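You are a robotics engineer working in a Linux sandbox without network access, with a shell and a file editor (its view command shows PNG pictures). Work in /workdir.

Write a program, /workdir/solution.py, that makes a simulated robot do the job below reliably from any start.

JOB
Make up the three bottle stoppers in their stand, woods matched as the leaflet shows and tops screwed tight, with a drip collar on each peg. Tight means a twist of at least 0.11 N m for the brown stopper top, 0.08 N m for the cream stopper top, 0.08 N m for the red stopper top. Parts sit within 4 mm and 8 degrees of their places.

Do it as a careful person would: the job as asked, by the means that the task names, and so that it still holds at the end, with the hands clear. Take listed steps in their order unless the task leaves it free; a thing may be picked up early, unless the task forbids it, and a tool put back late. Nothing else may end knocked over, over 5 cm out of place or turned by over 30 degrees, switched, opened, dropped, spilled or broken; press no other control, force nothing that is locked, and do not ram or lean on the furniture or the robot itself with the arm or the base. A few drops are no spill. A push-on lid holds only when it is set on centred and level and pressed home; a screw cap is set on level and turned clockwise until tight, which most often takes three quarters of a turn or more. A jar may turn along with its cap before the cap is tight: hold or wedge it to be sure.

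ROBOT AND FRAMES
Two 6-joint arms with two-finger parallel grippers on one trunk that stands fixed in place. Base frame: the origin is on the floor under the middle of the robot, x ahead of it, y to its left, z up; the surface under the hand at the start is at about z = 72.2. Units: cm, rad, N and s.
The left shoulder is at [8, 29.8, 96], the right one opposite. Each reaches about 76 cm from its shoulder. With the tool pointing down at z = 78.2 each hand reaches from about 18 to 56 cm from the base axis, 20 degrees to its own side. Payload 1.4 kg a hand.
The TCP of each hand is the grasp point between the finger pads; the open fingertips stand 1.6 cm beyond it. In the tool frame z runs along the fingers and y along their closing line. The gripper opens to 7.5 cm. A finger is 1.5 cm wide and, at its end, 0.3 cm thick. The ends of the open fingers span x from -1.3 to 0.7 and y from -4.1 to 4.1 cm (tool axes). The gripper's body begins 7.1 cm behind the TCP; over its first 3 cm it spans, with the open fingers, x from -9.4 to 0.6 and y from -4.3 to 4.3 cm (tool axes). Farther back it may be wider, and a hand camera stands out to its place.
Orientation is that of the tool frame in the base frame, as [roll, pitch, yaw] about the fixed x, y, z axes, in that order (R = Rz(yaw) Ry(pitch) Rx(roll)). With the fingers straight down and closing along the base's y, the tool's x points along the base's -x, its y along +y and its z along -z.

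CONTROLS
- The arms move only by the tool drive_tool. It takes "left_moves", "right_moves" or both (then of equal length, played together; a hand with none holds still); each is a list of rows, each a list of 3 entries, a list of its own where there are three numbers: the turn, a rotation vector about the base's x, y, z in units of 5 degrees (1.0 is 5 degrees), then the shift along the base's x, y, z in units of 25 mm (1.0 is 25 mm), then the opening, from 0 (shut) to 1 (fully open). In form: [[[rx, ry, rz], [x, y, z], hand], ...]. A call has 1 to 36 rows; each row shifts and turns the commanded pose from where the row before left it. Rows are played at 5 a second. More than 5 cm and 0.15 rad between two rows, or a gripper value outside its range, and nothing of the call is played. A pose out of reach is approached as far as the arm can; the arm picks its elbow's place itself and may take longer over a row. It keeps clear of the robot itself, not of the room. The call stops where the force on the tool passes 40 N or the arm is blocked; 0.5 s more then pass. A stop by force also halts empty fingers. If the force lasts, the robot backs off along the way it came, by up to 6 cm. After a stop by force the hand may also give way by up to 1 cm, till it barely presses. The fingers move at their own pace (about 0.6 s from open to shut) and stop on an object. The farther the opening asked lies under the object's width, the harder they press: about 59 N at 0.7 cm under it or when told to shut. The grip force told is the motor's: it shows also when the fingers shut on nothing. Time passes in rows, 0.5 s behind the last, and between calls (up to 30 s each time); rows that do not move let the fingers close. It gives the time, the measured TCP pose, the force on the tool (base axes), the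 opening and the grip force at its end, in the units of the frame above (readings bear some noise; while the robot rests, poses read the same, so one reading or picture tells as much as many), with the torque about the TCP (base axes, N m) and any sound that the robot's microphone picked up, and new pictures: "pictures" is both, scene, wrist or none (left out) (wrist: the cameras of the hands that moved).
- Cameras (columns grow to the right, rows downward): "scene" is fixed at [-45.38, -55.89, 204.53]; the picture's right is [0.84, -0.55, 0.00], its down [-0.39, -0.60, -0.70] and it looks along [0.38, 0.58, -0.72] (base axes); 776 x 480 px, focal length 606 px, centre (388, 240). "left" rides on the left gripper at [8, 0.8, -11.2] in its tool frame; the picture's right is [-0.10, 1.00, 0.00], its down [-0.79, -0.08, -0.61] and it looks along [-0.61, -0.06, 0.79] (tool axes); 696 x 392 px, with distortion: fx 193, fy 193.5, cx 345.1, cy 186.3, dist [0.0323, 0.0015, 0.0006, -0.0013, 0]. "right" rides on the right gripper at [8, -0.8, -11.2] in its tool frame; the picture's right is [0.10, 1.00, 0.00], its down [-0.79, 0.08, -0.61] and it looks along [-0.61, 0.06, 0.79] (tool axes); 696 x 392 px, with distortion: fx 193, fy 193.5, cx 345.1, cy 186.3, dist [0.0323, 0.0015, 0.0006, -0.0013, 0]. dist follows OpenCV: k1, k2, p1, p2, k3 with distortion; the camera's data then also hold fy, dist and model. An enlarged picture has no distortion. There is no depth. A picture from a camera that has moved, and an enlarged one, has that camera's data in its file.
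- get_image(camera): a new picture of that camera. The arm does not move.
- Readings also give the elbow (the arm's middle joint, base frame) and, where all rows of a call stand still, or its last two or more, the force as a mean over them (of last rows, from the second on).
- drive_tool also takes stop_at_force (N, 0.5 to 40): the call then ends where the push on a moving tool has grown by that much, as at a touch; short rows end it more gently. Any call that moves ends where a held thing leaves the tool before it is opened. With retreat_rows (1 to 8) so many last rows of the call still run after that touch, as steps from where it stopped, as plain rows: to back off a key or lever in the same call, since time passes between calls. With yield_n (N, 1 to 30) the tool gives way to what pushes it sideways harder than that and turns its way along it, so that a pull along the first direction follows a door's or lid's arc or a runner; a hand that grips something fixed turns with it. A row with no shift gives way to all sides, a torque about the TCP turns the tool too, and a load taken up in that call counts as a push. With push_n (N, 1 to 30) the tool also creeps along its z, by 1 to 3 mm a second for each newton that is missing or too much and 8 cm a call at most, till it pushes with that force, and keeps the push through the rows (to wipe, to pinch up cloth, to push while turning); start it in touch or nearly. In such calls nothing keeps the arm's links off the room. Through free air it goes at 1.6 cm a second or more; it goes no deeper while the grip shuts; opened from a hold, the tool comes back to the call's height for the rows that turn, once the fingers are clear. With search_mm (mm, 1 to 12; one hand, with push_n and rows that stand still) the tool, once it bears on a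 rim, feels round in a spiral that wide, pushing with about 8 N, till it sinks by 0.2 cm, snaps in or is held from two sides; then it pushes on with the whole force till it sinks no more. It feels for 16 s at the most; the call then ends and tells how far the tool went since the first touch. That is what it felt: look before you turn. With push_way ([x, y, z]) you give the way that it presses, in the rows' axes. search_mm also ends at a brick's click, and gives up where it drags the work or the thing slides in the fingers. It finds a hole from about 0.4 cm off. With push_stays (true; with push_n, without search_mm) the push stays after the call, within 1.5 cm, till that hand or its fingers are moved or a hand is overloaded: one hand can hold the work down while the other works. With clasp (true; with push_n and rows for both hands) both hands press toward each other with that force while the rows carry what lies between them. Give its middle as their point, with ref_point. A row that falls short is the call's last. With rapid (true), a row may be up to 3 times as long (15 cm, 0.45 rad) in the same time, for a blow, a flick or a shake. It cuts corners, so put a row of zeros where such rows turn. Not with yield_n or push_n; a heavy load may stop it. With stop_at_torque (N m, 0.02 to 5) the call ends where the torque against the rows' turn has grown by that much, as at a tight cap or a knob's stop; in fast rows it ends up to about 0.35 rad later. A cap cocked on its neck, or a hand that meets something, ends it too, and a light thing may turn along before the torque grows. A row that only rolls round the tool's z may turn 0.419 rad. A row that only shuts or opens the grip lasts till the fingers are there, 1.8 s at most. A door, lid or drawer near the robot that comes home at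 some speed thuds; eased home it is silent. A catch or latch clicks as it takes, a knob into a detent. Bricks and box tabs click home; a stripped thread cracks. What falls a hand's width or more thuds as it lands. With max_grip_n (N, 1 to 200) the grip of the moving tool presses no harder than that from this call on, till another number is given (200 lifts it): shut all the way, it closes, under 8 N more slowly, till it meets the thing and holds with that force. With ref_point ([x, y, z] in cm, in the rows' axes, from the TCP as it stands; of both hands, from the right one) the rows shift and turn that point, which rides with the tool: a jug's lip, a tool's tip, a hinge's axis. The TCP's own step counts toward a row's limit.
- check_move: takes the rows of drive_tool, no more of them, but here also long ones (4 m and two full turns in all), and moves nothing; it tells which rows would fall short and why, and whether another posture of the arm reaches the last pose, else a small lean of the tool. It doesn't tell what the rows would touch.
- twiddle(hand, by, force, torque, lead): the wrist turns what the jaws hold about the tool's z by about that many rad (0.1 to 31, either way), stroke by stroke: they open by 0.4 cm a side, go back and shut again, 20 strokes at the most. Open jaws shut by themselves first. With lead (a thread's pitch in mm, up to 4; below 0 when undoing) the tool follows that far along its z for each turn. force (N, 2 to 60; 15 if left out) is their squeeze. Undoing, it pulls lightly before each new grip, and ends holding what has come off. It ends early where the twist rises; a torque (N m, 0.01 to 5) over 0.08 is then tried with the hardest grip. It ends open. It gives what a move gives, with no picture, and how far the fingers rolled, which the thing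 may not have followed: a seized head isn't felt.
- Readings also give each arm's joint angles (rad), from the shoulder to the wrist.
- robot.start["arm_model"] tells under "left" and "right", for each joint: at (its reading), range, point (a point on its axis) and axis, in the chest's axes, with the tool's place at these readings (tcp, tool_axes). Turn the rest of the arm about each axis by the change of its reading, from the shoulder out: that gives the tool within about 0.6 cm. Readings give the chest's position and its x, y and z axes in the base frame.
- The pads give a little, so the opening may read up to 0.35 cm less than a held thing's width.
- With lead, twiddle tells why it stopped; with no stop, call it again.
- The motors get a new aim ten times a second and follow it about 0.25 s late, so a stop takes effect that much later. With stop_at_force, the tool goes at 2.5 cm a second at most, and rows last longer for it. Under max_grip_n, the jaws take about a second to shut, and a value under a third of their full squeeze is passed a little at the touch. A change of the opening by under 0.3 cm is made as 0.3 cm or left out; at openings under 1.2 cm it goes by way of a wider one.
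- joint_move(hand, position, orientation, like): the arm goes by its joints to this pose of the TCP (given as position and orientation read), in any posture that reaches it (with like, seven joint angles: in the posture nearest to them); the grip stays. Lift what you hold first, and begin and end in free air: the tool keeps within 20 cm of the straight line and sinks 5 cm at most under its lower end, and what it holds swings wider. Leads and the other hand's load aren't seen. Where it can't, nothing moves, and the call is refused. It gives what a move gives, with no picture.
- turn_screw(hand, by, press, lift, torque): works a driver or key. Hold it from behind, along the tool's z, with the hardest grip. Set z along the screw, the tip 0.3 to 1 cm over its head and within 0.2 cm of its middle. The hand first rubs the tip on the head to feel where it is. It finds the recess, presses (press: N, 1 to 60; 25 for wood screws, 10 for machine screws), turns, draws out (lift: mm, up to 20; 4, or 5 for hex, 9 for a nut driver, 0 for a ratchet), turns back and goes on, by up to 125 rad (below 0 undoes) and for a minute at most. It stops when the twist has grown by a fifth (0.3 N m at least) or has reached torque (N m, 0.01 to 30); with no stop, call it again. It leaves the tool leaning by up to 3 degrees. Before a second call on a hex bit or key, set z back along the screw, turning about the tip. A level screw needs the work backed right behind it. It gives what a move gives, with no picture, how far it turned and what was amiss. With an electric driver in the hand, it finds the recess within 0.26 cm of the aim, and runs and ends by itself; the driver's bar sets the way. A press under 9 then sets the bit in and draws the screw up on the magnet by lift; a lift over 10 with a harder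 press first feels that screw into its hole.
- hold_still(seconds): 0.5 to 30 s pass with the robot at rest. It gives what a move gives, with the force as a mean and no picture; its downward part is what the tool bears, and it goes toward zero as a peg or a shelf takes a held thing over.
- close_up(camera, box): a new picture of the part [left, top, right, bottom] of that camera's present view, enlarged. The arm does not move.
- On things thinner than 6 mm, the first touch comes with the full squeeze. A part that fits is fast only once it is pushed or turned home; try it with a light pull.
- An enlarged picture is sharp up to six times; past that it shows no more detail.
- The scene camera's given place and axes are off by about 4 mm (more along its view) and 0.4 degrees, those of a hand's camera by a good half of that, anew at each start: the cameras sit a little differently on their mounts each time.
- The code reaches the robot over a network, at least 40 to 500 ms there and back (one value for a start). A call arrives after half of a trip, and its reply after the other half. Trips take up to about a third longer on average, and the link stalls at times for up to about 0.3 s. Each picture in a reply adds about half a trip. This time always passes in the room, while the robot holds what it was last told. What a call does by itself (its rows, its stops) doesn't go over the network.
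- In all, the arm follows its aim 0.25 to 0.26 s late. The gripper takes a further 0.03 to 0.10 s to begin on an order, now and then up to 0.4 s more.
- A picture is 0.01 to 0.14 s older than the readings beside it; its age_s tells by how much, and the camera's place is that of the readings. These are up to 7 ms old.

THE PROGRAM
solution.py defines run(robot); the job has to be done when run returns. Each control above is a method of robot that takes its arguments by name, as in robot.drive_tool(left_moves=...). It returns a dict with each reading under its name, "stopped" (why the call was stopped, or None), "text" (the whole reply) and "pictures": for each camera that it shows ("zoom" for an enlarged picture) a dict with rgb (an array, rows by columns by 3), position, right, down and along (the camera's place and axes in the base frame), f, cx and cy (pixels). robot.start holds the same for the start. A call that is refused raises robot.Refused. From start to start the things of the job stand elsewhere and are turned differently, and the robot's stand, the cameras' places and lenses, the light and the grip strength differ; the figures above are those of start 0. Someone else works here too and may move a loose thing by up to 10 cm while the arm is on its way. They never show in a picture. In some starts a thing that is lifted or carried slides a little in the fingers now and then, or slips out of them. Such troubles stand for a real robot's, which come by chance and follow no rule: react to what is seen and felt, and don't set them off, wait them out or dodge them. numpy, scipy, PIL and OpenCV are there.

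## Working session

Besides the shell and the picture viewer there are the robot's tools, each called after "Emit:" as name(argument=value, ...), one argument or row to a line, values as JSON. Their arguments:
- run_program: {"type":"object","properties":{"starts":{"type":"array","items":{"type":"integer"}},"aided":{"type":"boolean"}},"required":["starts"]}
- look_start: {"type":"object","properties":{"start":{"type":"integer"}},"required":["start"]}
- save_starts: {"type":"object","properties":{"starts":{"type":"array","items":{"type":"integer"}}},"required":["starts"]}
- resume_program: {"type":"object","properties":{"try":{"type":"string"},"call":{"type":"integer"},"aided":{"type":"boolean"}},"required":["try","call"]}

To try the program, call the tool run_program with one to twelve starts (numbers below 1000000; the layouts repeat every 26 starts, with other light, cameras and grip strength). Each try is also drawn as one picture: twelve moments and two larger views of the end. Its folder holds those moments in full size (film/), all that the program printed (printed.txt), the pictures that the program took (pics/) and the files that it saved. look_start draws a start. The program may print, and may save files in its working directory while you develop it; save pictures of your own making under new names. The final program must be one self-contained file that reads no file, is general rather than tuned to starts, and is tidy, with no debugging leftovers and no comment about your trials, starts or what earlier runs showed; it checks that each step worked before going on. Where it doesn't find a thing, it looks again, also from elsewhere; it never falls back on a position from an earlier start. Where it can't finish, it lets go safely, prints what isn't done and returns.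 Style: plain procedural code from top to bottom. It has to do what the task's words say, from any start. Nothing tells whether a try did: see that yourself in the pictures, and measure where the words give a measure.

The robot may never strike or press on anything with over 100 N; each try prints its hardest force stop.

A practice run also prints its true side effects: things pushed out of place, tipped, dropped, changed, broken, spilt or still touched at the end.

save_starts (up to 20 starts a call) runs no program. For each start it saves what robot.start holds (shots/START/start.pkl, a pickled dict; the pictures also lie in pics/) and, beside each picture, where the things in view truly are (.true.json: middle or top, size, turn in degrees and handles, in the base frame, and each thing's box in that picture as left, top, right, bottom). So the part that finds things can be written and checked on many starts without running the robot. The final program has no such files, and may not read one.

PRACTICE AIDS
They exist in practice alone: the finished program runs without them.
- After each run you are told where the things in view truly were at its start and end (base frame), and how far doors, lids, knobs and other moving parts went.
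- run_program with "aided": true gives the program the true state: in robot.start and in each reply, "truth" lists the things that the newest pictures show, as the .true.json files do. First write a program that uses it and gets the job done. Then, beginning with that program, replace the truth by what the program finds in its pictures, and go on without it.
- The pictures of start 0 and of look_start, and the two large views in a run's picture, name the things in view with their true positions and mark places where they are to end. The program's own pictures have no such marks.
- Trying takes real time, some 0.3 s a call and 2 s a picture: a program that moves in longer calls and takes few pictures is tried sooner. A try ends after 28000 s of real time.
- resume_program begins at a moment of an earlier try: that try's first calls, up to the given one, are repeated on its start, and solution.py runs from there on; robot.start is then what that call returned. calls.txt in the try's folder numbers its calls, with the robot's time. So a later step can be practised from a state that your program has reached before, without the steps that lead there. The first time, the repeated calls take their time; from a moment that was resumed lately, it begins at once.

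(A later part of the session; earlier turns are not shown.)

```bash
cd /workdir && export OMP_NUM_THREADS=1 && cp -r src src_bak46 && python build.py --final; awk 'length>120' solution.py; grep -n "dev_\|#dev" solution.py; wc -l solution.py; sed -n 1,420p solution.py
```

```text
unused ['CONE_BANDS', '_', 'distance_table', 'hole_edges', 'outline_table']
2326 solution.py
"""Makes up three bottle stoppers in their stand and puts a drip collar on each peg.

Lengths are in cm. Unless said otherwise, places are in the board frame: its origin is the middle of the
parts board's top face, x points away from the robot, y to its left and z up. The hand cameras tie each
arm to that frame: every picture of the board, rack and stand refines a model of the arm's errors.
"""
import itertools
import math

import cv2
import numpy as np
from scipy.spatial.transform import Rotation

UP = np.array([0.0, 0.0, 1.0])
SIDE = {'left': 1.0, 'right': -1.0}
OTHER = {'left': 'right', 'right': 'left'}

# The robot's joint ranges. The elbow stays short of straight, where the reckoned force is not to be trusted.
JOINT_LOW = np.array([-2.58, -1.53, 0.43, -1.535, 0.035, -2.059])
JOINT_HIGH = np.array([3.01, 2.05, 3.05, 1.535, 3.106, 2.059])
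WRIST_TO_TCP = np.array([4.4, 0.0, 16.63])
POINTING_DOWN = np.diag([-1.0, 1.0, -1.0])
FULL_OPENING = 7.5
FULL_GRIP = 59
# In the base frame: the beam that bears the arms, and how thick a shoulder is.
BEAM = (np.array([-30.0, -43.0, 0.0]), np.array([16.0, 43.0, 85.5]))
SHOULDER_RADIUS = 5.5

# The furniture of the job.
BOARD_HEIGHT = 73.4
TABLE = -1.2
BOARD = (np.array([-16.0, -40.0, TABLE]), np.array([16.0, 40.0, 0.0]))
RACK = (np.array([-8.8, 20.7, 0.0]), np.array([8.8, 24.3, 4.0]))
STAND = (np.array([-4.0, -13.5, 0.0]), np.array([4.0, 13.5, 4.2]))
STAND_HOME = np.array([6.0, 0.0, 0.0])
LEAFLET = (np.array([-0.2, -21.3, -0.6]), np.array([14.0, 21.3, 30.2]))
LEAFLET_LEAN = math.radians(29.4)
HOLES = {'left': 5.8, 'middle': 0.0, 'right': -5.8}
PEGS = {'left': 11.0, 'right': -11.0}

# The leaflet's woods for each hole: the ring's, then the top's.
WOODS = {'left': ('cream', 'brown'), 'middle': ('red', 'cream'), 'right': ('brown', 'red')}
KIT = ([('cone', 'steel')] * 3 + [('ring', ring) for ring, _ in WOODS.values()]
       + [(top + ' top', top) for _, top in WOODS.values()] + [('collar', 'red')] * 2)

# The parts are solids of revolution: rows of radius and height, from the end that goes down.
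BORE = [(0, 1.5), (0.4, 1.5), (0.4, 0)]
PROFILES = {
    'cone': [(0, 0), (0.23, 0), (0.95, 3.0), (1.0, 3.8), (1.24, 3.8), (1.24, 5.2), (0.39, 5.2), (0.39, 7.75),
             (0.3, 7.9), (0, 7.9)],
    'ring': [(0.44, 0), (1.58, 0), (1.58, 1.6), (0.44, 1.6)],
    'collar': [(1.62, 0), (2.38, 0), (2.38, 2.0), (1.62, 2.0)],
    'red top': BORE + [(1.29, 0), (1.33, 0.35), (1.52, 0.7), (1.65, 1.4), (1.7, 2.1), (1.69, 2.8), (1.56, 3.4),
                       (1.39, 3.7), (0, 3.7)],
    'brown top': BORE + [(1.29, 0), (1.28, 0.3), (1.13, 0.7), (1.17, 1.1), (1.39, 1.5), (1.7, 2.1), (1.79, 2.75),
                         (1.67, 3.35), (1.32, 3.9), (0.71, 4.29), (0, 4.4)],
    'cream top': BORE + [(1.3, 0), (1.555, 0.55), (1.69, 1.3), (1.7, 2.1), (1.58, 2.9), (1.345, 3.7), (1.01, 4.35),
                         (0.58, 4.78), (0, 4.9)],
    'peg': [(0, 0), (1.5, 0), (1.5, 2.15), (1.3, 2.4), (0, 2.4)]}
# A stopper is a cone, a ring and a top in one; its top stands higher while it is loose.
TOP_HEIGHTS = {f'{state} {wood} stopper': (wood + ' top', height)
               for _, wood in WOODS.values() for state, height in (('loose', 7.2), ('tight', 6.8))}
PROFILES.update({shape: PROFILES['cone'][:6] + [(1.58, 5.2), (1.58, height)]
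                 + [(r, z + height) for r, z in PROFILES[top][len(BORE):]]
                 for shape, (top, height) in TOP_HEIGHTS.items()})
CONE_BANDS = (1.9, 2.0, 2.4, 2.5, 2.9, 3.0)

# For each kind of part: how high its foot is on its seat, and how high where it first meets the hole, stud or peg.
SEATED = {'cone': 0.4, 'ring': 5.6, 'top': 7.65, 'stopper': 0.4, 'collar': 4.2}
ENTRY = {'cone': 4.2, 'ring': 8.3, 'top': 8.3, 'stopper': 4.2, 'collar': 6.5}

world = {}
arms = {}


class Trouble(Exception):
    """A step did not work out; the caller looks again and tries anew."""


# ---------------------------------------------------------------- geometry

def unit(v):
    return v / (np.linalg.norm(v, axis=-1, keepdims=True) + 1e-12)


def rotation(vector):
    """The matrix of a rotation vector, or the matrices of rows of them."""
    vector = np.array(vector, float)
    return cv2.Rodrigues(vector)[0] if vector.ndim == 1 else Rotation.from_rotvec(vector).as_matrix()


def rotation_vector(matrix):
    skew = np.array([matrix[2, 1] - matrix[1, 2], matrix[0, 2] - matrix[2, 0], matrix[1, 0] - matrix[0, 1]])
    if np.trace(matrix) < -0.99:
        return cv2.Rodrigues(np.array(matrix))[0].ravel()
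    return unit(skew) * math.atan2(np.linalg.norm(skew), np.trace(matrix) - 1)


def about_axis(axis, angle):
    """The matrix (or matrices) of a turn about the x (0), y (1) or z (2) axis."""
    a, b = (axis + 1) % 3, (axis + 2) % 3
    matrix = np.zeros(np.shape(angle) + (3, 3))
    matrix[..., axis, axis] = 1
    matrix[..., a, a] = matrix[..., b, b] = np.cos(angle)
    matrix[..., b, a] = np.sin(angle)
    matrix[..., a, b] = -matrix[..., b, a]
    return matrix


def about_x(angle):
    return about_axis(0, angle)


def about_y(angle):
    return about_axis(1, angle)


def about_z(angle):
    return about_axis(2, angle)


def tool_axes(heading, lean):
    """Tool axes with a level closing line; the fingers lean from straight down toward the heading (degrees)."""
    return about_z(np.radians(heading)) @ about_y(-np.radians(lean)) @ POINTING_DOWN


def direction(heading, tilt):
    """The unit vector that is tilted from straight up toward the heading (degrees)."""
    return about_z(np.radians(heading)) @ about_y(np.radians(tilt)) @ UP


def angle_between(a, b):
    return math.degrees(math.atan2(np.linalg.norm(np.cross(a, b)), np.dot(a, b)))


def swing(a, b):
    """The shortest rotation that takes direction a to direction b."""
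    pivot = np.cross(a, b)
    if np.linalg.norm(pivot) < 1e-6:
        pivot = np.cross(a, [0.3, 0.9, 0.1])
    return rotation(unit(pivot) * math.radians(angle_between(a, b)))


def compose(a, b):
    """Pose b, given in frame a. A pose is a pair of a position and a matrix of axes, or of stacks of them."""
    return a[0] + (a[1] @ b[0][..., None])[..., 0], a[1] @ b[1]


def inverse(a):
    back = np.swapaxes(a[1], -1, -2)
    return -(back @ a[0][..., None])[..., 0], back


def shifted(pose, step):
    return pose[0] + step, pose[1]


def turned(pose, point, matrix):
    return point + matrix @ (pose[0] - point), matrix @ pose[1]


def difference(a, b):
    """The shift and the rotation vector that lead from pose a to pose b."""
    return np.r_[b[0] - a[0], rotation_vector(b[1] @ a[1].T)]


def nudged(pose, change):
    return pose[0] + change[:3], rotation(change[3:6]) @ pose[1]


def pose_doubt(shifts, turns, axes=np.eye(3)):
    """The covariance of a pose whose spreads are given along the axes, for each of them or for all alike."""
    both = np.kron(np.eye(2), axes)
    return both @ np.diag(np.r_[np.ones(3) * shifts, np.ones(3) * turns] ** 2) @ both.T


def box_distance(points, box):
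    out = np.maximum(box[0] - points, points - box[1])
    return np.linalg.norm(np.maximum(out, 0), axis=-1) + np.minimum(out.max(-1), 0)


def in_stand_axes(points):
    return (points - world['stand'][0]) @ world['stand'][1]


def surface_height(points, margin=0.0):
    """The height of the table, the board, the rack or the stand under each point."""
    height = np.full(points.shape[:-1], TABLE)
    for places, (low, high) in ((points, BOARD), (points, RACK), (in_stand_axes(points), STAND)):
        height[((places[..., :2] > low[:2] + margin) & (places[..., :2] < high[:2] - margin)).all(-1)] = high[2]
    return height


def furniture_distance(points):
    return np.min([points[..., 2] - TABLE, box_distance(points, BOARD), box_distance(points, RACK),
                   box_distance(in_stand_axes(points), STAND)], 0)


def on_stand(y, z):
    return compose(world['stand'], (np.array([0.0, y, z]), np.eye(3)))


def kind(shape):
    return shape.split()[-1]


def seat_pose(shape, place):
    """The pose of a part at the left, middle or right place for its kind."""
    return on_stand((PEGS if shape == 'collar' else HOLES)[place], SEATED[kind(shape)])


def among(part, parts):
    return any(part is other for other in parts)


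def stack_at(place):
    """The parts that sit at a hole, from the bottom up."""
    stack = [part for part in world['parts'] if part['place'] == place and part['shape'] != 'collar']
    return sorted(stack, key=lambda part: SEATED[kind(part['shape'])])


# ---------------------------------------------------------------- the arms' kinematics and errors

def link_frames(hand, q, errors=None):
    """The frames from the arm's foot to its TCP; errors holds a small shift and turn ahead of each joint."""
    side, q = SIDE[hand], q.T
    links = [(about_z(-side * q[0]), (2, 0, 0)), (about_y(q[1]), (0, 0, 26.4)),
             (about_y(q[2] - math.pi / 2), (24.5, 0, 6)), (about_y(q[3] - math.pi / 2), (0, 0, -7.4)),
             (about_x(side * (q[4] - math.pi / 2)), (0, 0, 0)), (about_z(side * q[5]) @ POINTING_DOWN, WRIST_TO_TCP)]
    position, axes = np.array([6, 30 * side, 96.0]), np.eye(3)
    frames = []
    for i, (turn, offset) in enumerate(links):
        if errors is not None:
            position, axes = position + axes @ errors[i, :3], axes @ rotation(errors[i, 3:])
        frames.append((position, axes))
        axes = axes @ turn
        position = position + axes @ offset
    return frames + [(position, axes)]


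def solve_joints(hand, pose):
    """The joint angles for a pose (or many) as the motors read it; not numbers beyond the arm's length."""
    side = SIDE[hand]
    x, y, z = np.moveaxis(pose[0] - pose[1] @ WRIST_TO_TCP - (6, 30 * side, 96.0), -1, 0)
    swivel = np.arctan2(y, x)
    m = np.moveaxis(about_z(-swivel) @ pose[1] @ POINTING_DOWN, (-2, -1), (0, 1))
    pitch, yaw, roll = np.arctan2(m[0, 2], m[2, 2]), np.arcsin(np.clip(-m[1, 2], -1, 1)), np.arctan2(m[1, 0], m[1, 1])
    out, high = np.hypot(x, y) - 2 + 7.4 * np.sin(pitch), z + 7.4 * np.cos(pitch)
    forearm = math.hypot(24.5, 6)
    bend = (out ** 2 + high ** 2 - 26.4 ** 2 - forearm ** 2) / (2 * 26.4 * forearm)
    bend = np.arccos(np.where(np.abs(bend) <= 1, bend, np.nan))
    upper = np.arctan2(out, high) - np.arctan2(forearm * np.sin(bend), 26.4 + forearm * np.cos(bend))
    elbow = bend + math.atan2(6, 24.5)
    return np.stack([-side * swivel, upper, elbow, pitch + math.pi - upper - elbow,
                     side * yaw + math.pi / 2, side * roll], -1)


def joint_room(q):
    """How far the joints are from their ends. A nearly straight elbow gains little reach, so its room counts half."""
    return np.nan_to_num(np.minimum((q - JOINT_LOW) * (1, 1, 0.5, 1, 1, 1), JOINT_HIGH - q).min(-1), nan=-1.0)


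def correction(hand, q):
    """The pose that takes what the motors read at these angles to the true place in the board frame."""
    return compose(link_frames(hand, q, arms[hand]['errors'])[-1], inverse(link_frames(hand, q)[-1]))


def shoulder(hand):
    return np.array([6, 30 * SIDE[hand], 96.0]) + arms[hand]['errors'][0, :3]


def in_base_frame(hand, points):
    return (points - shoulder(hand)) @ rotation(arms[hand]['errors'][0, 3:]) + (6, 30 * SIDE[hand], 96.0)


def body_distance(points):
    """How far points are from the robot's beam and shoulders."""
    points = in_base_frame('left', points)
    x, y, z = np.moveaxis(points, -1, 0)
    to_shoulder = np.hypot(np.hypot(x - 6, np.abs(y) - 30), np.maximum(z - 96, 0)) - SHOULDER_RADIUS
    return np.minimum(box_distance(points, BEAM), to_shoulder)


def rough_joints(hand, pose):
    """The joint angles that bring the TCP about to a true pose (or many), heeding the chief errors only."""
    errors = arms[hand]['errors']
    q = solve_joints(hand, (in_base_frame(hand, pose[0]), rotation(-errors[0, 3:]) @ pose[1]))
    return q - (0, errors[1, 4], errors[2, 4], errors[3, 4], SIDE[hand] * errors[4, 3], SIDE[hand] * errors[5, 5])


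def reach(hand, pose):
    """The joint angles and the reading that bring the TCP truly to a pose (or many)."""
    q = rough_joints(hand, pose)
    for _ in range(3):
        beyond = np.isnan(q).any(-1, keepdims=True)
        reading = compose(inverse(correction(hand, np.where(beyond, arms[hand]['q'], q))), pose)
        q = np.where(beyond, np.nan, solve_joints(hand, reading))
    return q, reading


def tool_pose(hand):
    return compose(correction(hand, arms[hand]['q']), arms[hand]['reading'])


def expected_eye(hand, q, given):
    """The true pose of a hand camera whose given pose was read at q, and how it depends on the errors."""
    errors = arms[hand]['errors']
    frames = link_frames(hand, q, errors)
    position, axes = compose(frames[-1], compose(inverse(link_frames(hand, q)[-1]), given))
    tool = frames[-1][1]
    position, axes = position + tool @ errors[6, :3], rotation(tool @ errors[6, 3:]) @ axes
    slopes = np.zeros((6, 7, 6))
    for i, (origin, frame) in enumerate(frames[:-1] + [(position, tool)]):
        slopes[:3, i, :3] = frame if i else np.eye(3)
        slopes[:3, i, 3:] = np.cross(frame.T, position - origin).T
        slopes[3:, i, 3:] = frame
    return (position, axes), slopes.reshape(6, 42)


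def calibrate(hand):
    """Fits the arm's errors to the camera poses that were measured so far; later ones count for more."""
    arm = arms[hand]
    spread = np.tile([0.12, 0.12, 0.12, 0.008, 0.008, 0.008], (7, 1))
    spread[0] = arm['foot_spread']
    spread[3, 4], spread[4, 3], spread[5, 5], spread[5, 2] = 0.06, 0.04, 0.07, 0.4
    spread[6] = *arm['mount_spread'], 0.005, 0.005, 0.005
    mean = np.zeros((7, 6))
    mean[0] = arm['foot']
    mean[6, :3] = arm['mount']
    for _ in range(3 if len(arm['sightings']) < 8 else 1):
        matrix = np.diag(spread.ravel() ** -2.0)
        vector = matrix @ (mean - arm['errors']).ravel()
        for age, (q, given, seen, information) in enumerate(arm['sightings'][::-1]):
            eye, slopes = expected_eye(hand, q, given)
            noise = pose_doubt(0.03, 0.0012) * (1 + age / 6)
            weight = np.linalg.inv(np.linalg.inv(information) + noise)
            miss = difference(eye, seen)
            weight /= 1 + (miss @ weight @ miss) / 40 * (len(arm['sightings']) >= 8)
            matrix += slopes.T @ weight @ slopes
            vector += slopes.T @ weight @ miss
        arm['doubt'] = np.linalg.inv(matrix)
        arm['errors'] = arm['errors'] + (arm['doubt'] @ vector).reshape(7, 6)


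# ---------------------------------------------------------------- talking to the robot

def take_readings(reply):
    for hand, arm in arms.items():
        if hand + '_position' in reply:
            roll, pitch, yaw = reply[hand + '_orientation']
            arm['reading'] = np.array(reply[hand + '_position'], float), about_z(yaw) @ about_y(pitch) @ about_x(roll)
            arm['q'] = np.delete(np.array(reply[hand + '_joint angles'], float), 2)
            arm['width'] = reply[hand + '_width']


def call(control, **arguments):
    try:
        reply = getattr(world['robot'], control)(**arguments)
    except world['robot'].Refused as refusal:
        raise Trouble(f'{control} was refused: {refusal}') from refusal
    take_readings(reply)
    return reply


def begin(robot):
    world.clear()
    world.update(robot=robot, stand=(STAND_HOME, np.eye(3)), leaflet=None, surveys=0, failed=[], grasp=None,
                 parts=[dict(shape=shape, wood=wood, pose=None, place=None, sure=True) for shape, wood in KIT])
    for hand in SIDE:
        arms[hand] = dict(errors=np.zeros((7, 6)), sightings=[], mount=np.zeros(3), mount_spread=np.full(3, 0.25),
                          foot=np.array([-47, 0, -BOARD_HEIGHT, 0, 0, 0]), opening=FULL_OPENING, held=None,
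                          foot_spread=np.array([20, 20, 0.7, 0.008, 0.008, 0.1]))
        calibrate(hand)
    take_readings(robot.start)
    for arm in arms.values():
        arm['aim'] = arm['reading']


def drive(hand, readings, pace=1.0, rests=1, **options):
    """Drives the aim through poses given as readings; tells the reply of the last call."""
    arm = arms[hand]
    share = float(np.clip(arm['opening'] / FULL_OPENING, 0, 1))
    stops = [arm['aim']] + list(readings)
    legs = [difference(a, b) for a, b in zip(stops, stops[1:])]
    lengths = [max(np.linalg.norm(leg[:3]) / 3.8, np.linalg.norm(leg[3:]) / 0.14, 1e-6) for leg in legs]
    marks = np.cumsum([0] + lengths) / pace
    aims = stops[:1]
    for mark in np.linspace(0, marks[-1], math.ceil(marks[-1]) + 1)[1:]:
        i = min(np.searchsorted(marks, mark), len(legs)) - 1
        aims.append(nudged(stops[i], legs[i] * (mark - marks[i]) / (marks[i + 1] - marks[i])))
    steps = [difference(a, b) for a, b in zip(aims, aims[1:])] + [np.zeros(6)] * rests
    rows = [[(s[3:] / math.radians(5)).tolist(), (s[:3] / 2.5).tolist(), share] for s in steps]
    for first in range(0, len(rows), 36):
        reply = call('drive_tool', pictures='none', **{hand + '_moves': rows[first:first + 36]}, **options)
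        if reply['stopped']:
            arm['aim'] = arm['reading']
            raise Trouble(f"the {hand} arm was stopped: {reply['stopped']}")
    arm['aim'] = aims[-1]
    return reply


# ---------------------------------------------------------------- cameras

# Smoothed pictures are kept as whole numbers, with so many steps to a grey level.
SHADES = np.float32(64)


def make_view(picture):
    u, _, v = np.linalg.svd(np.array([picture['right'], picture['down'], picture['along']], float).T)
    return dict(eye=(np.array(picture['position'], float), u @ v),
                focal=np.array([picture['f'], picture.get('fy', picture['f'])]),
                centre=np.array([picture['cx'], picture['cy']]), lens=np.array(picture.get('dist', [0.0] * 5)),
                smooth=np.uint16(cv2.GaussianBlur(picture['rgb'] * SHADES, (0, 0), 0.8)),
                blocked=np.zeros(picture['rgb'].shape[:2], np.uint8), enlarged=False)


def softened(view, blur):
    return cv2.GaussianBlur(view['smooth'] / SHADES, (0, 0), blur)
```

Emit:
run_program(
  starts=[130,131,132,133,134,135,136,137,138,139,140,141],
  aided=false,
)

```text
start 130: the program ran to its end; ended at 1348 s after 884 calls; force stops 0; side effects: none; picture: runs/047_start130/film.png
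truly, at the start (base frame, cm): steel stopper cone middle [54.1, 33.6, 77.3], turned -18.0 degrees; cream spacer ring middle [44.3, 46.9, 74.2], turned -46.0 degrees; steel stopper cone middle [40.3, 36.2, 77.3], turned -43.0 degrees; red spacer ring middle [29.1, 31.7, 74.2], turned 33.0 degrees; steel stopper cone middle [35.2, 28.2, 77.3], turned 175.0 degrees; brown spacer ring middle [46.9, 40.3, 74.2], turned -141.0 degrees; wide drip collar middle [32.8, -7.1, 74.4], turned 80.0 degrees; wide drip collar middle [45.7, -27.2, 74.4], turned -5.0 degrees; brown stopper top middle [61.3, 18.2, 73.9], turned 68.0 degrees; cream stopper top middle [56.6, -8.5, 75.1], turned 32.0 degrees; red stopper top middle [31.0, 4.0, 75.2], turned 62.0 degrees
truly, at the end (base frame, cm): steel stopper cone middle [48.6, 9.0, 77.7], turned -68.0 degrees; cream spacer ring middle [48.6, 14.8, 79.8], turned -83.0 degrees; steel stopper cone middle [48.6, 3.2, 77.7], turned -15.0 degrees; red spacer ring middle [48.7, 9.0, 79.8], turned 172.0 degrees; steel stopper cone middle [48.6, 14.8, 77.7], turned 48.0 degrees; brown spacer ring middle [48.7, 3.2, 79.8], turned 5.0 degrees; wide drip collar middle [48.5, 19.9, 78.6], turned 129.0 degrees; wide drip collar middle [48.6, -1.9, 78.6], turned 128.0 degrees; brown stopper top middle [48.6, 14.8, 82.8], turned 18.0 degrees; cream stopper top middle [48.6, 9.0, 83.0], turned -135.0 degrees; red stopper top middle [48.6, 3.2, 82.4], turned 92.0 degrees
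Trying again: the cream top is not where it was.
Taking hold of the cone again: the right arm was stopped: stopped in row 8 (right hand): the held thing left the tool; the commanded pose is now the measured one.
Taking hold of the cone again: the left arm was stopped: stopped in row 5 (left hand): the held thing left the tool; the commanded pose is now the measured one.
All three stoppers are made up and tight, and both collars are on their pegs.

start 131: the program ran to its end; ended at 1166 s after 860 calls; force stops 0; side effects: none; picture: runs/047_start131/film.png
truly, at the start (base frame, cm): steel stopper cone middle [48.3, 36.5, 77.3], turned 18.0 degrees; cream spacer ring middle [60.7, 21.2, 74.2], turned -101.0 degrees; steel stopper cone middle [60.6, 27.0, 77.3], turned 140.0 degrees; red spacer ring middle [57.5, 36.0, 74.2], turned 178.0 degrees; steel stopper cone middle [36.5, 20.0, 77.3], turned 3.0 degrees; brown spacer ring middle [36.9, 26.2, 74.2], turned 100.0 degrees; wide drip collar middle [32.6, -2.1, 74.4], turned -160.0 degrees; wide drip collar middle [62.1, -13.0, 74.4], turned 90.0 degrees; brown stopper top middle [55.3, -19.8, 75.1], turned -159.0 degrees; cream stopper top middle [44.2, 6.1, 75.1], turned 91.0 degrees; red stopper top middle [34.4, -29.6, 75.2], turned 3.0 degrees; stopper parts board middle [47.5, -1.0, 74.8], turned -90.0 degrees; walnut stopper stand middle [53.5, -1.0, 76.7], turned -90.0 degrees
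truly, at the end (base frame, cm): steel stopper cone middle [53.5, -0.9, 77.7], turned 179.0 degrees; cream spacer ring middle [53.5, 4.9, 79.8], turned -138.0 degrees; steel stopper cone middle [53.5, -6.7, 77.7], turned 124.0 degrees; red spacer ring middle [53.6, -1.0, 79.8], turned -157.0 degrees; steel stopper cone middle [53.5, 4.9, 77.7], turned -34.0 degrees; brown spacer ring middle [53.5, -6.7, 79.8], turned 13.0 degrees; wide drip collar middle [53.5, -11.8, 78.6], turned 151.0 degrees; wide drip collar middle [53.5, 10.0, 78.6], turned 11.0 degrees; brown stopper top middle [53.5, 4.9, 82.8], turned -132.0 degrees; cream stopper top middle [53.5, -0.9, 83.0], turned -133.0 degrees; red stopper top middle [53.5, -6.7, 82.4], turned 81.0 degrees
Trying again: the brown ring is not where it was.
All three stoppers are made up and tight, and both collars are on their pegs.

start 132: the program ran to its end; ended at 1122 s after 758 calls; force stops 0; side effects: none; picture: runs/047_start132/film.png
truly, at the start (base frame, cm): steel stopper cone middle [30.4, 22.8, 77.3], turned -42.0 degrees; cream spacer ring middle [37.8, 29.7, 74.2], turned -80.0 degrees; steel stopper cone middle [44.1, 37.2, 77.3], turned 25.0 degrees; red spacer ring middle [57.6, 20.4, 74.2], turned 48.0 degrees; steel stopper cone middle [50.1, 33.1, 77.3], turned 126.0 degrees; brown spacer ring middle [43.9, 24.9, 74.2], turned -14.0 degrees; wide drip collar middle [49.3, -41.7, 74.2], turned 159.0 degrees; wide drip collar middle [28.9, -31.2, 74.4], turned -2.0 degrees; brown stopper top middle [32.2, -16.6, 75.1], turned -25.0 degrees; cream stopper top middle [31.8, -23.3, 75.1], turned -4.0 degrees; red stopper top middle [43.9, -31.1, 75.2], turned -103.0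 degrees; stopper parts board middle [42.5, -1.0, 74.8], turned -90.0 degrees; walnut stopper stand middle [48.5, -1.0, 76.7], turned -90.0 degrees
truly, at the end (base frame, cm): steel stopper cone middle [48.5, 4.7, 77.7], turned 148.0 degrees; cream spacer ring middle [48.5, 4.7, 79.8], turned -16.0 degrees; steel stopper cone middle [48.5, -6.8, 77.7], turned -95.0 degrees; red spacer ring middle [48.6, -1.0, 79.8], turned 34.0 degrees; steel stopper cone middle [48.6, -1.0, 77.7], turned 67.0 degrees; brown spacer ring middle [48.6, -6.8, 79.8], turned -112.0 degrees; wide drip collar middle [48.6, 9.8, 78.6], turned -127.0 degrees; wide drip collar middle [48.5, -11.9, 78.6], turned -2.0 degrees; brown stopper top middle [48.5, 4.7, 82.8], turned -153.0 degrees; cream stopper top middle [48.6, -1.0, 83.0], turned -119.0 degrees; red stopper top middle [48.5, -6.8, 82.4], turned -99.0 degrees
Trying again: the red collar does not sit at its place.
All three stoppers are made up and tight, and both collars are on their pegs.

start 133: the program ran to its end; ended at 1235 s after 829 calls; force stops 0; side effects: none; picture: runs/047_start133/film.png
truly, at the start (base frame, cm): steel stopper cone middle [62.4, 18.7, 73.4], turned 82.0 degrees; cream spacer ring middle [30.7, 24.7, 74.2], turned 98.0 degrees; steel stopper cone middle [53.5, 22.1, 77.3], turned -158.0 degrees; red spacer ring middle [54.6, 28.5, 74.2], turned -124.0 degrees; steel stopper cone middle [50.8, 36.6, 77.3], turned 9.0 degrees; brown spacer ring middle [29.0, 33.2, 74.2], turned 90.0 degrees; wide drip collar middle [42.9, -28.9, 74.4], turned 0.0 degrees; wide drip collar middle [54.9, -31.9, 74.4], turned -17.0 degrees; brown stopper top middle [34.5, -21.9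, 75.1], turned 136.0 degrees; cream stopper top middle [34.7, 0.0, 75.1], turned -10.0 degrees; red stopper top middle [56.8, -2.8, 75.2], turned 93.0 degrees; stopper parts board middle [42.5, -1.0, 74.8], turned -90.0 degrees; walnut stopper stand middle [48.5, -1.0, 76.7], turned -90.0 degrees
truly, at the end (base frame, cm): steel stopper cone middle [48.4, 4.8, 77.7], turned 2.0 degrees; cream spacer ring middle [48.4, 4.7, 79.8], turned -176.0 degrees; steel stopper cone middle [48.5, -1.0, 77.7], turned -105.0 degrees; red spacer ring middle [48.5, -0.9, 79.8], turned 111.0 degrees; steel stopper cone middle [48.4, -6.8, 77.7], turned 104.0 degrees; brown spacer ring middle [48.4, -6.8, 79.8], turned -135.0 degrees; wide drip collar middle [48.4, -11.9, 78.6], turned -40.0 degrees; wide drip collar middle [48.4, 9.9, 78.6], turned -107.0 degrees; brown stopper top middle [48.4, 4.8, 82.8], turned 116.0 degrees; cream stopper top middle [48.5, -1.0, 83.0], turned -173.0 degrees; red stopper top middle [48.4, -6.8, 82.4], turned 96.0 degrees
All three stoppers are made up and tight, and both collars are on their pegs.

start 134: the program ran to its end; ended at 1156 s after 870 calls; force stops 0; side effects: none; picture: runs/047_start134/film.png
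truly, at the start (base frame, cm): steel stopper cone middle [40.9, 37.9, 77.3], turned -173.0 degrees; cream spacer ring middle [51.9, 32.9, 74.2], turned -179.0 degrees; steel stopper cone middle [29.2, 29.8, 77.3], turned 137.0 degrees; red spacer ring middle [31.0, 20.5, 74.2], turned -167.0 degrees; steel stopper cone middle [36.9, 27.8, 77.3], turned 86.0 degrees; brown spacer ring middle [58.0, 23.6, 74.2], turned -59.0 degrees; wide drip collar middle [27.6, -20.5, 74.4], turned -160.0 degrees; wide drip collar middle [44.8, -40.2, 74.4], turned -47.0 degrees; brown stopper top middle [46.7, -19.7, 75.1], turned -94.0 degrees; cream stopper top middle [30.7, -38.6, 75.1], turned 155.0 degrees; red stopper top middle [54.9, -25.9, 75.2], turned 100.0 degrees; stopper parts board middle [42.5, -1.0, 74.8], turned -90.0 degrees; walnut stopper stand middle [48.5, -1.0, 76.7], turned -90.0 degrees
truly, at the end (base frame, cm): steel stopper cone middle [48.4, 4.8, 77.7], turned -45.0 degrees; cream spacer ring middle [48.5, 4.7, 79.8], turned -115.0 degrees; steel stopper cone middle [48.4, -6.8, 77.7], turned -157.0 degrees; red spacer ring middle [48.4, -1.0, 79.8], turned -163.0 degrees; steel stopper cone middle [48.4, -1.0, 77.7], turned 158.0 degrees; brown spacer ring middle [48.5, -6.8, 79.8], turned 117.0 degrees; wide drip collar middle [48.4, -11.9, 78.6], turned -180.0 degrees; wide drip collar middle [48.4, 9.8, 78.6], turned -166.0 degrees; brown stopper top middle [48.4, 4.8, 82.8], turned -165.0 degrees; cream stopper top middle [48.4, -1.0, 83.0], turned -154.0 degrees; red stopper top middle [48.4, -6.8, 82.4], turned 132.0 degrees
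Trying again: the cream top is not where it was.
All three stoppers are made up and tight, and both collars are on their pegs.

start 135: the program ran to its end; ended at 1169 s after 835 calls; force stops 0; side effects: none; picture: runs/047_start135/film.png
truly, at the start (base frame, cm): steel stopper cone middle [56.6, 18.6, 77.3], turned 104.0 degrees; cream spacer ring middle [38.9, 35.2, 74.2], turned 58.0 degrees; steel stopper cone middle [53.7, 35.0, 77.3], turned 63.0 degrees; red spacer ring middle [27.4, 34.8, 74.2], turned -54.0 degrees; steel stopper cone middle [42.9, 25.9, 77.3], turned 171.0 degrees; brown spacer ring middle [56.4, 23.9, 74.2], turned 175.0 degrees; wide drip collar middle [31.6, -39.4, 74.4], turned -85.0 degrees; wide drip collar middle [27.3, -8.8, 74.4], turned 179.0 degrees; brown stopper top middle [35.9, -3.2, 75.1], turned 10.0 degrees; cream stopper top middle [45.1, -33.0, 75.1], turned 113.0 degrees; red stopper top middle [56.6, -13.6, 75.2], turned 156.0 degrees; stopper parts board middle [42.5, -1.0, 74.8], turned -90.0 degrees; walnut stopper stand middle [48.5, -1.0, 76.7], turned -90.0 degrees
truly, at the end (base frame, cm): steel stopper cone middle [48.5, -1.0, 77.7], turned 57.0 degrees; cream spacer ring middle [48.5, 4.8, 79.8], turned 137.0 degrees; steel stopper cone middle [48.5, -6.8, 77.7], turned 134.0 degrees; red spacer ring middle [48.5, -1.0, 79.8], turned -17.0 degrees; steel stopper cone middle [48.5, 4.7, 77.7], turned -177.0 degrees; brown spacer ring middle [48.5, -6.8, 79.8], turned 100.0 degrees; wide drip collar middle [48.4, 9.8, 78.6], turned 13.0 degrees; wide drip collar middle [48.5, -11.9, 78.6], turned 39.0 degrees; brown stopper top middle [48.5, 4.7, 82.8], turned -162.0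 degrees; cream stopper top middle [48.5, -1.0, 83.0], turned -166.0 degrees; red stopper top middle [48.5, -6.8, 82.4], turned 168.0 degrees
All three stoppers are made up and tight, and both collars are on their pegs.

start 136: the program ran to its end; ended at 1096 s after 791 calls; force stops 0; side effects: none; picture: runs/047_start136/film.png
truly, at the start (base frame, cm): steel stopper cone middle [33.1, 25.8, 77.3], turned -177.0 degrees; cream spacer ring middle [63.2, 18.3, 74.2], turned -79.0 degrees; steel stopper cone middle [55.3, 36.0, 77.3], turned -142.0 degrees; red spacer ring middle [44.4, 25.7, 74.2], turned -2.0 degrees; steel stopper cone middle [45.3, 30.5, 77.3], turned -68.0 degrees; brown spacer ring middle [53.4, 26.4, 74.2], turned -165.0 degrees; wide drip collar middle [56.6, -23.4, 74.4], turned 108.0 degrees; wide drip collar middle [35.0, -26.7, 74.4], turned 47.0 degrees; brown stopper top middle [37.3, -7.0, 75.1], turned 93.0 degrees; cream stopper top middle [34.6, -18.5, 75.1], turned -118.0 degrees; red stopper top middle [41.0, 4.3, 75.2], turned 78.0 degrees; stopper parts board middle [47.5, -1.0, 74.8], turned -90.0 degrees; walnut stopper stand middle [53.5, -1.0, 76.7], turned -90.0 degrees
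truly, at the end (base frame, cm): steel stopper cone middle [53.6, 4.8, 77.7], turned 99.0 degrees; cream spacer ring middle [53.6, 4.8, 79.8], turned 101.0 degrees; steel stopper cone middle [53.6, -1.0, 77.7], turned -79.0 degrees; red spacer ring middle [53.6, -1.0, 79.8], turned 23.0 degrees; steel stopper cone middle [53.5, -6.7, 77.7], turned -34.0 degrees; brown spacer ring middle [53.5, -6.7, 79.8], turned 139.0 degrees; wide drip collar middle [53.5, 9.9, 78.6], turned 145.0 degrees; wide drip collar middle [53.5, -11.9, 78.6], turned 157.0 degrees; brown stopper top middle [53.6, 4.8, 82.8], turned -110.0 degrees; cream stopper top middle [53.6, -1.0, 83.0], turned 175.0 degrees; red stopper top middle [53.5, -6.7, 82.4], turned 104.0 degrees
All three stoppers are made up and tight, and both collars are on their pegs.

start 137: the program ran to its end; ended at 1188 s after 858 calls; force stops 0; side effects: none; picture: runs/047_start137/film.png
truly, at the start (base frame, cm): steel stopper cone middle [31.4, 27.1, 77.3], turned 143.0 degrees; cream spacer ring middle [34.3, 32.5, 74.2], turned 46.0 degrees; steel stopper cone middle [56.1, 33.8, 77.3], turned 8.0 degrees; red spacer ring middle [53.0, 26.4, 74.2], turned 146.0 degrees; steel stopper cone middle [29.2, 21.4, 77.3], turned -98.0 degrees; brown spacer ring middle [51.5, 37.1, 74.2], turned 77.0 degrees; wide drip collar middle [42.6, -34.7, 74.4], turned -14.0 degrees; wide drip collar middle [37.1, -3.1, 74.4], turned -172.0 degrees; brown stopper top middle [53.1, -24.7, 75.1], turned -16.0 degrees; cream stopper top middle [27.9, -21.8, 75.1], turned -37.0 degrees; red stopper top middle [29.2, -11.9, 75.2], turned -51.0 degrees; stopper parts board middle [42.5, -1.0, 74.8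], turned -90.0 degrees; walnut stopper stand middle [48.5, -1.0, 76.7], turned -90.0 degrees
truly, at the end (base frame, cm): steel stopper cone middle [48.5, -1.0, 77.7], turned 118.0 degrees; cream spacer ring middle [48.5, 4.7, 79.8], turned -113.0 degrees; steel stopper cone middle [48.5, 4.8, 77.7], turned 37.0 degrees; red spacer ring middle [48.6, -1.0, 79.8], turned -84.0 degrees; steel stopper cone middle [48.5, -6.8, 77.7], turned 25.0 degrees; brown spacer ring middle [48.5, -6.7, 79.8], turned -56.0 degrees; wide drip collar middle [48.5, 9.9, 78.6], turned 55.0 degrees; wide drip collar middle [48.5, -12.0, 78.6], turned 91.0 degrees; brown stopper top middle [48.5, 4.8, 82.8], turned -144.0 degrees; cream stopper top middle [48.5, -1.0, 83.0], turned -164.0 degrees; red stopper top middle [48.5, -6.8, 82.4], turned -46.0 degrees
Trying again: the red collar is not where it was.
All three stoppers are made up and tight, and both collars are on their pegs.

start 138: the program ran to its end; ended at 1547 s after 1045 calls; force stops 0; side effects: none; picture: runs/047_start138/film.png
truly, at the start (base frame, cm): steel stopper cone middle [34.5, 26.7, 77.3], turned 3.0 degrees; cream spacer ring middle [40.8, 31.3, 74.2], turned -113.0 degrees; steel stopper cone middle [60.9, 16.7, 77.3], turned 139.0 degrees; red spacer ring middle [56.5, 32.2, 74.2], turned 112.0 degrees; steel stopper cone middle [51.3, 32.8, 77.3], turned -104.0 degrees; brown spacer ring middle [33.2, 18.7, 74.2], turned 144.0 degrees; wide drip collar middle [34.1, -20.8, 74.4], turned 75.0 degrees; wide drip collar middle [51.5, -42.6, 74.4], turned 7.0 degrees; brown stopper top middle [40.5, -4.7, 75.1], turned -130.0 degrees; cream stopper top middle [42.2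, -20.4, 75.1], turned 99.0 degrees; red stopper top middle [42.1, -40.2, 75.2], turned 39.0 degrees; stopper parts board middle [47.5, -6.0, 74.8], turned -90.0 degrees; walnut stopper stand middle [53.5, -6.0, 76.7], turned -90.0 degrees
truly, at the end (base frame, cm): steel stopper cone middle [53.5, -0.2, 77.7], turned 14.0 degrees; cream spacer ring middle [53.5, -0.1, 79.8], turned -3.0 degrees; steel stopper cone middle [53.5, -6.0, 77.7], turned -169.0 degrees; red spacer ring middle [53.6, -6.0, 79.8], turned -104.0 degrees; steel stopper cone middle [53.6, -11.7, 77.7], turned -103.0 degrees; brown spacer ring middle [53.5, -11.7, 79.8], turned -7.0 degrees; wide drip collar middle [53.5, -16.8, 78.6], turned 76.0 degrees; wide drip collar middle [53.5, 4.9, 78.6], turned 39.0 degrees; brown stopper top middle [53.5, -0.2, 82.8], turned 159.0 degrees; cream stopper top middle [53.5, -6.0, 83.0], turned -163.0 degrees; red stopper top middle [53.6, -11.7, 82.5], turned 112.0 degrees
Trying again: the cream top does not go on.
Taking hold of the cone again: the right arm was stopped: stopped in row 5 (right hand): the held thing left the tool; the commanded pose is now the measured one.
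All three stoppers are made up and tight, and both collars are on their pegs.

start 139: the program ran to its end; ended at 1238 s after 786 calls; force stops 0; side effects: none; picture: runs/047_start139/film.png
truly, at the start (base frame, cm): steel stopper cone middle [35.6, 19.0, 77.3], turned -140.0 degrees; cream spacer ring middle [60.6, 30.0, 74.2], turned 152.0 degrees; steel stopper cone middle [60.4, 21.7, 77.3], turned 42.0 degrees; red spacer ring middle [51.4, 37.7, 74.2], turned 116.0 degrees; steel stopper cone middle [39.7, 35.9, 77.3], turned -35.0 degrees; brown spacer ring middle [45.9, 33.0, 74.2], turned 35.0 degrees; wide drip collar middle [39.6, -4.5, 74.4], turned -111.0 degrees; wide drip collar middle [33.4, -32.6, 74.4], turned -46.0 degrees; brown stopper top middle [58.4, -19.7, 75.1], turned 90.0 degrees; cream stopper top middle [43.7, -14.1, 75.1], turned 23.0 degrees; red stopper top middle [34.8, -12.4, 75.2], turned -11.0 degrees; stopper parts board middle [47.5, -1.0, 74.8], turned -90.0 degrees; walnut stopper stand middle [53.5, -1.0, 76.7], turned -90.0 degrees
truly, at the end (base frame, cm): steel stopper cone middle [53.6, 4.7, 77.7], turned -123.0 degrees; cream spacer ring middle [53.6, 4.8, 79.8], turned -58.0 degrees; steel stopper cone middle [53.6, -1.1, 77.7], turned 80.0 degrees; red spacer ring middle [53.7, -1.1, 79.8], turned -170.0 degrees; steel stopper cone middle [53.6, -6.8, 77.7], turned 41.0 degrees; brown spacer ring middle [53.6, -6.8, 79.8], turned -168.0 degrees; wide drip collar middle [53.6, 9.9, 78.6], turned -71.0 degrees; wide drip collar middle [53.6, -11.9, 78.6], turned -47.0 degrees; brown stopper top middle [53.6, 4.7, 82.8], turned -166.0 degrees; cream stopper top middle [53.6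, -1.1, 83.0], turned 149.0 degrees; red stopper top middle [53.6, -6.8, 82.4], turned -103.0 degrees
All three stoppers are made up and tight, and both collars are on their pegs.

start 140: the program ran to its end; ended at 1140 s after 815 calls; force stops 0; side effects: none; picture: runs/047_start140/film.png
truly, at the start (base frame, cm): steel stopper cone middle [28.0, 20.0, 77.3], turned -74.0 degrees; cream spacer ring middle [29.4, 30.0, 74.2], turned 1.0 degrees; steel stopper cone middle [63.5, 18.2, 73.4], turned -93.0 degrees; red spacer ring middle [38.1, 32.4, 74.2], turned 146.0 degrees; steel stopper cone middle [45.4, 30.8, 77.3], turned -51.0 degrees; brown spacer ring middle [42.9, 22.9, 74.2], turned 162.0 degrees; wide drip collar middle [59.2, -23.5, 74.2], turned 34.0 degrees; wide drip collar middle [32.3, -43.6, 74.4], turned 135.0 degrees; brown stopper top middle [28.5, -10.3, 75.1], turned 44.0 degrees; cream stopper top middle [33.2, -26.4, 75.1], turned -22.0 degrees; red stopper top middle [41.6, -24.3, 75.2], turned -126.0 degrees; stopper parts board middle [42.5, -6.0, 74.8], turned -90.0 degrees; walnut stopper stand middle [48.5, -6.0, 76.7], turned -90.0 degrees
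truly, at the end (base frame, cm): steel stopper cone middle [48.5, -6.1, 77.7], turned -118.0 degrees; cream spacer ring middle [48.5, -0.3, 79.8], turned -3.0 degrees; steel stopper cone middle [48.5, -0.2, 77.7], turned -78.0 degrees; red spacer ring middle [48.4, -6.1, 79.8], turned -49.0 degrees; steel stopper cone middle [48.5, -11.8, 77.7], turned -34.0 degrees; brown spacer ring middle [48.6, -11.8, 79.8], turned 65.0 degrees; wide drip collar middle [48.5, 4.8, 78.6], turned 10.0 degrees; wide drip collar middle [48.5, -17.0, 78.6], turned 146.0 degrees; brown stopper top middle [48.5, -0.2, 82.8], turned 174.0 degrees; cream stopper top middle [48.5, -6.1, 83.0], turned 164.0 degrees; red stopper top middle [48.5, -11.8, 82.4], turned -128.0 degrees
Trying again: the left arm was stopped: stopped in row 4 (left hand): the held thing left the tool; the commanded pose is now the measured one.
The steel cone slipped out of the fingers.
All three stoppers are made up and tight, and both collars are on their pegs.

start 141: the program ran to its end; ended at 1308 s after 784 calls; force stops 0; side effects: none; picture: runs/047_start141/film.png
truly, at the start (base frame, cm): steel stopper cone middle [33.2, 37.7, 77.3], turned 63.0 degrees; cream spacer ring middle [47.4, 42.0, 74.2], turned -144.0 degrees; steel stopper cone middle [61.1, 32.5, 77.3], turned 172.0 degrees; red spacer ring middle [59.4, 39.5, 74.2], turned -176.0 degrees; steel stopper cone middle [39.6, 41.0, 77.3], turned -41.0 degrees; brown spacer ring middle [48.9, 34.5, 74.2], turned 48.0 degrees; wide drip collar middle [37.0, -28.2, 74.4], turned 165.0 degrees; wide drip collar middle [35.6, -20.8, 74.4], turned 12.0 degrees; brown stopper top middle [58.8, -14.6, 75.1], turned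 103.0 degrees; cream stopper top middle [40.8, -1.8, 75.1], turned 108.0 degrees; red stopper top middle [33.5, 7.0, 75.2], turned 146.0 degrees; stopper parts board middle [47.5, 4.0, 74.8], turned -90.0 degrees; walnut stopper stand middle [53.5, 4.0, 76.7], turned -90.0 degrees
truly, at the end (base frame, cm): steel stopper cone middle [53.5, 4.0, 77.7], turned -87.0 degrees; cream spacer ring middle [53.6, 9.8, 79.8], turned 111.0 degrees; steel stopper cone middle [53.5, 9.8, 77.7], turned -144.0 degrees; red spacer ring middle [53.5, 4.0, 79.8], turned 37.0 degrees; steel stopper cone middle [53.5, -1.8, 77.7], turned -52.0 degrees; brown spacer ring middle [53.6, -1.7, 79.8], turned -2.0 degrees; wide drip collar middle [53.4, 14.9, 78.6], turned 124.0 degrees; wide drip collar middle [53.5, -6.9, 78.6], turned 103.0 degrees; brown stopper top middle [53.5, 9.8, 82.8], turned 151.0 degrees; cream stopper top middle [53.5, 4.0, 83.0], turned -176.0 degrees; red stopper top middle [53.5, -1.8, 82.4], turned 152.0 degrees
All three stoppers are made up and tight, and both collars are on their pegs.
```

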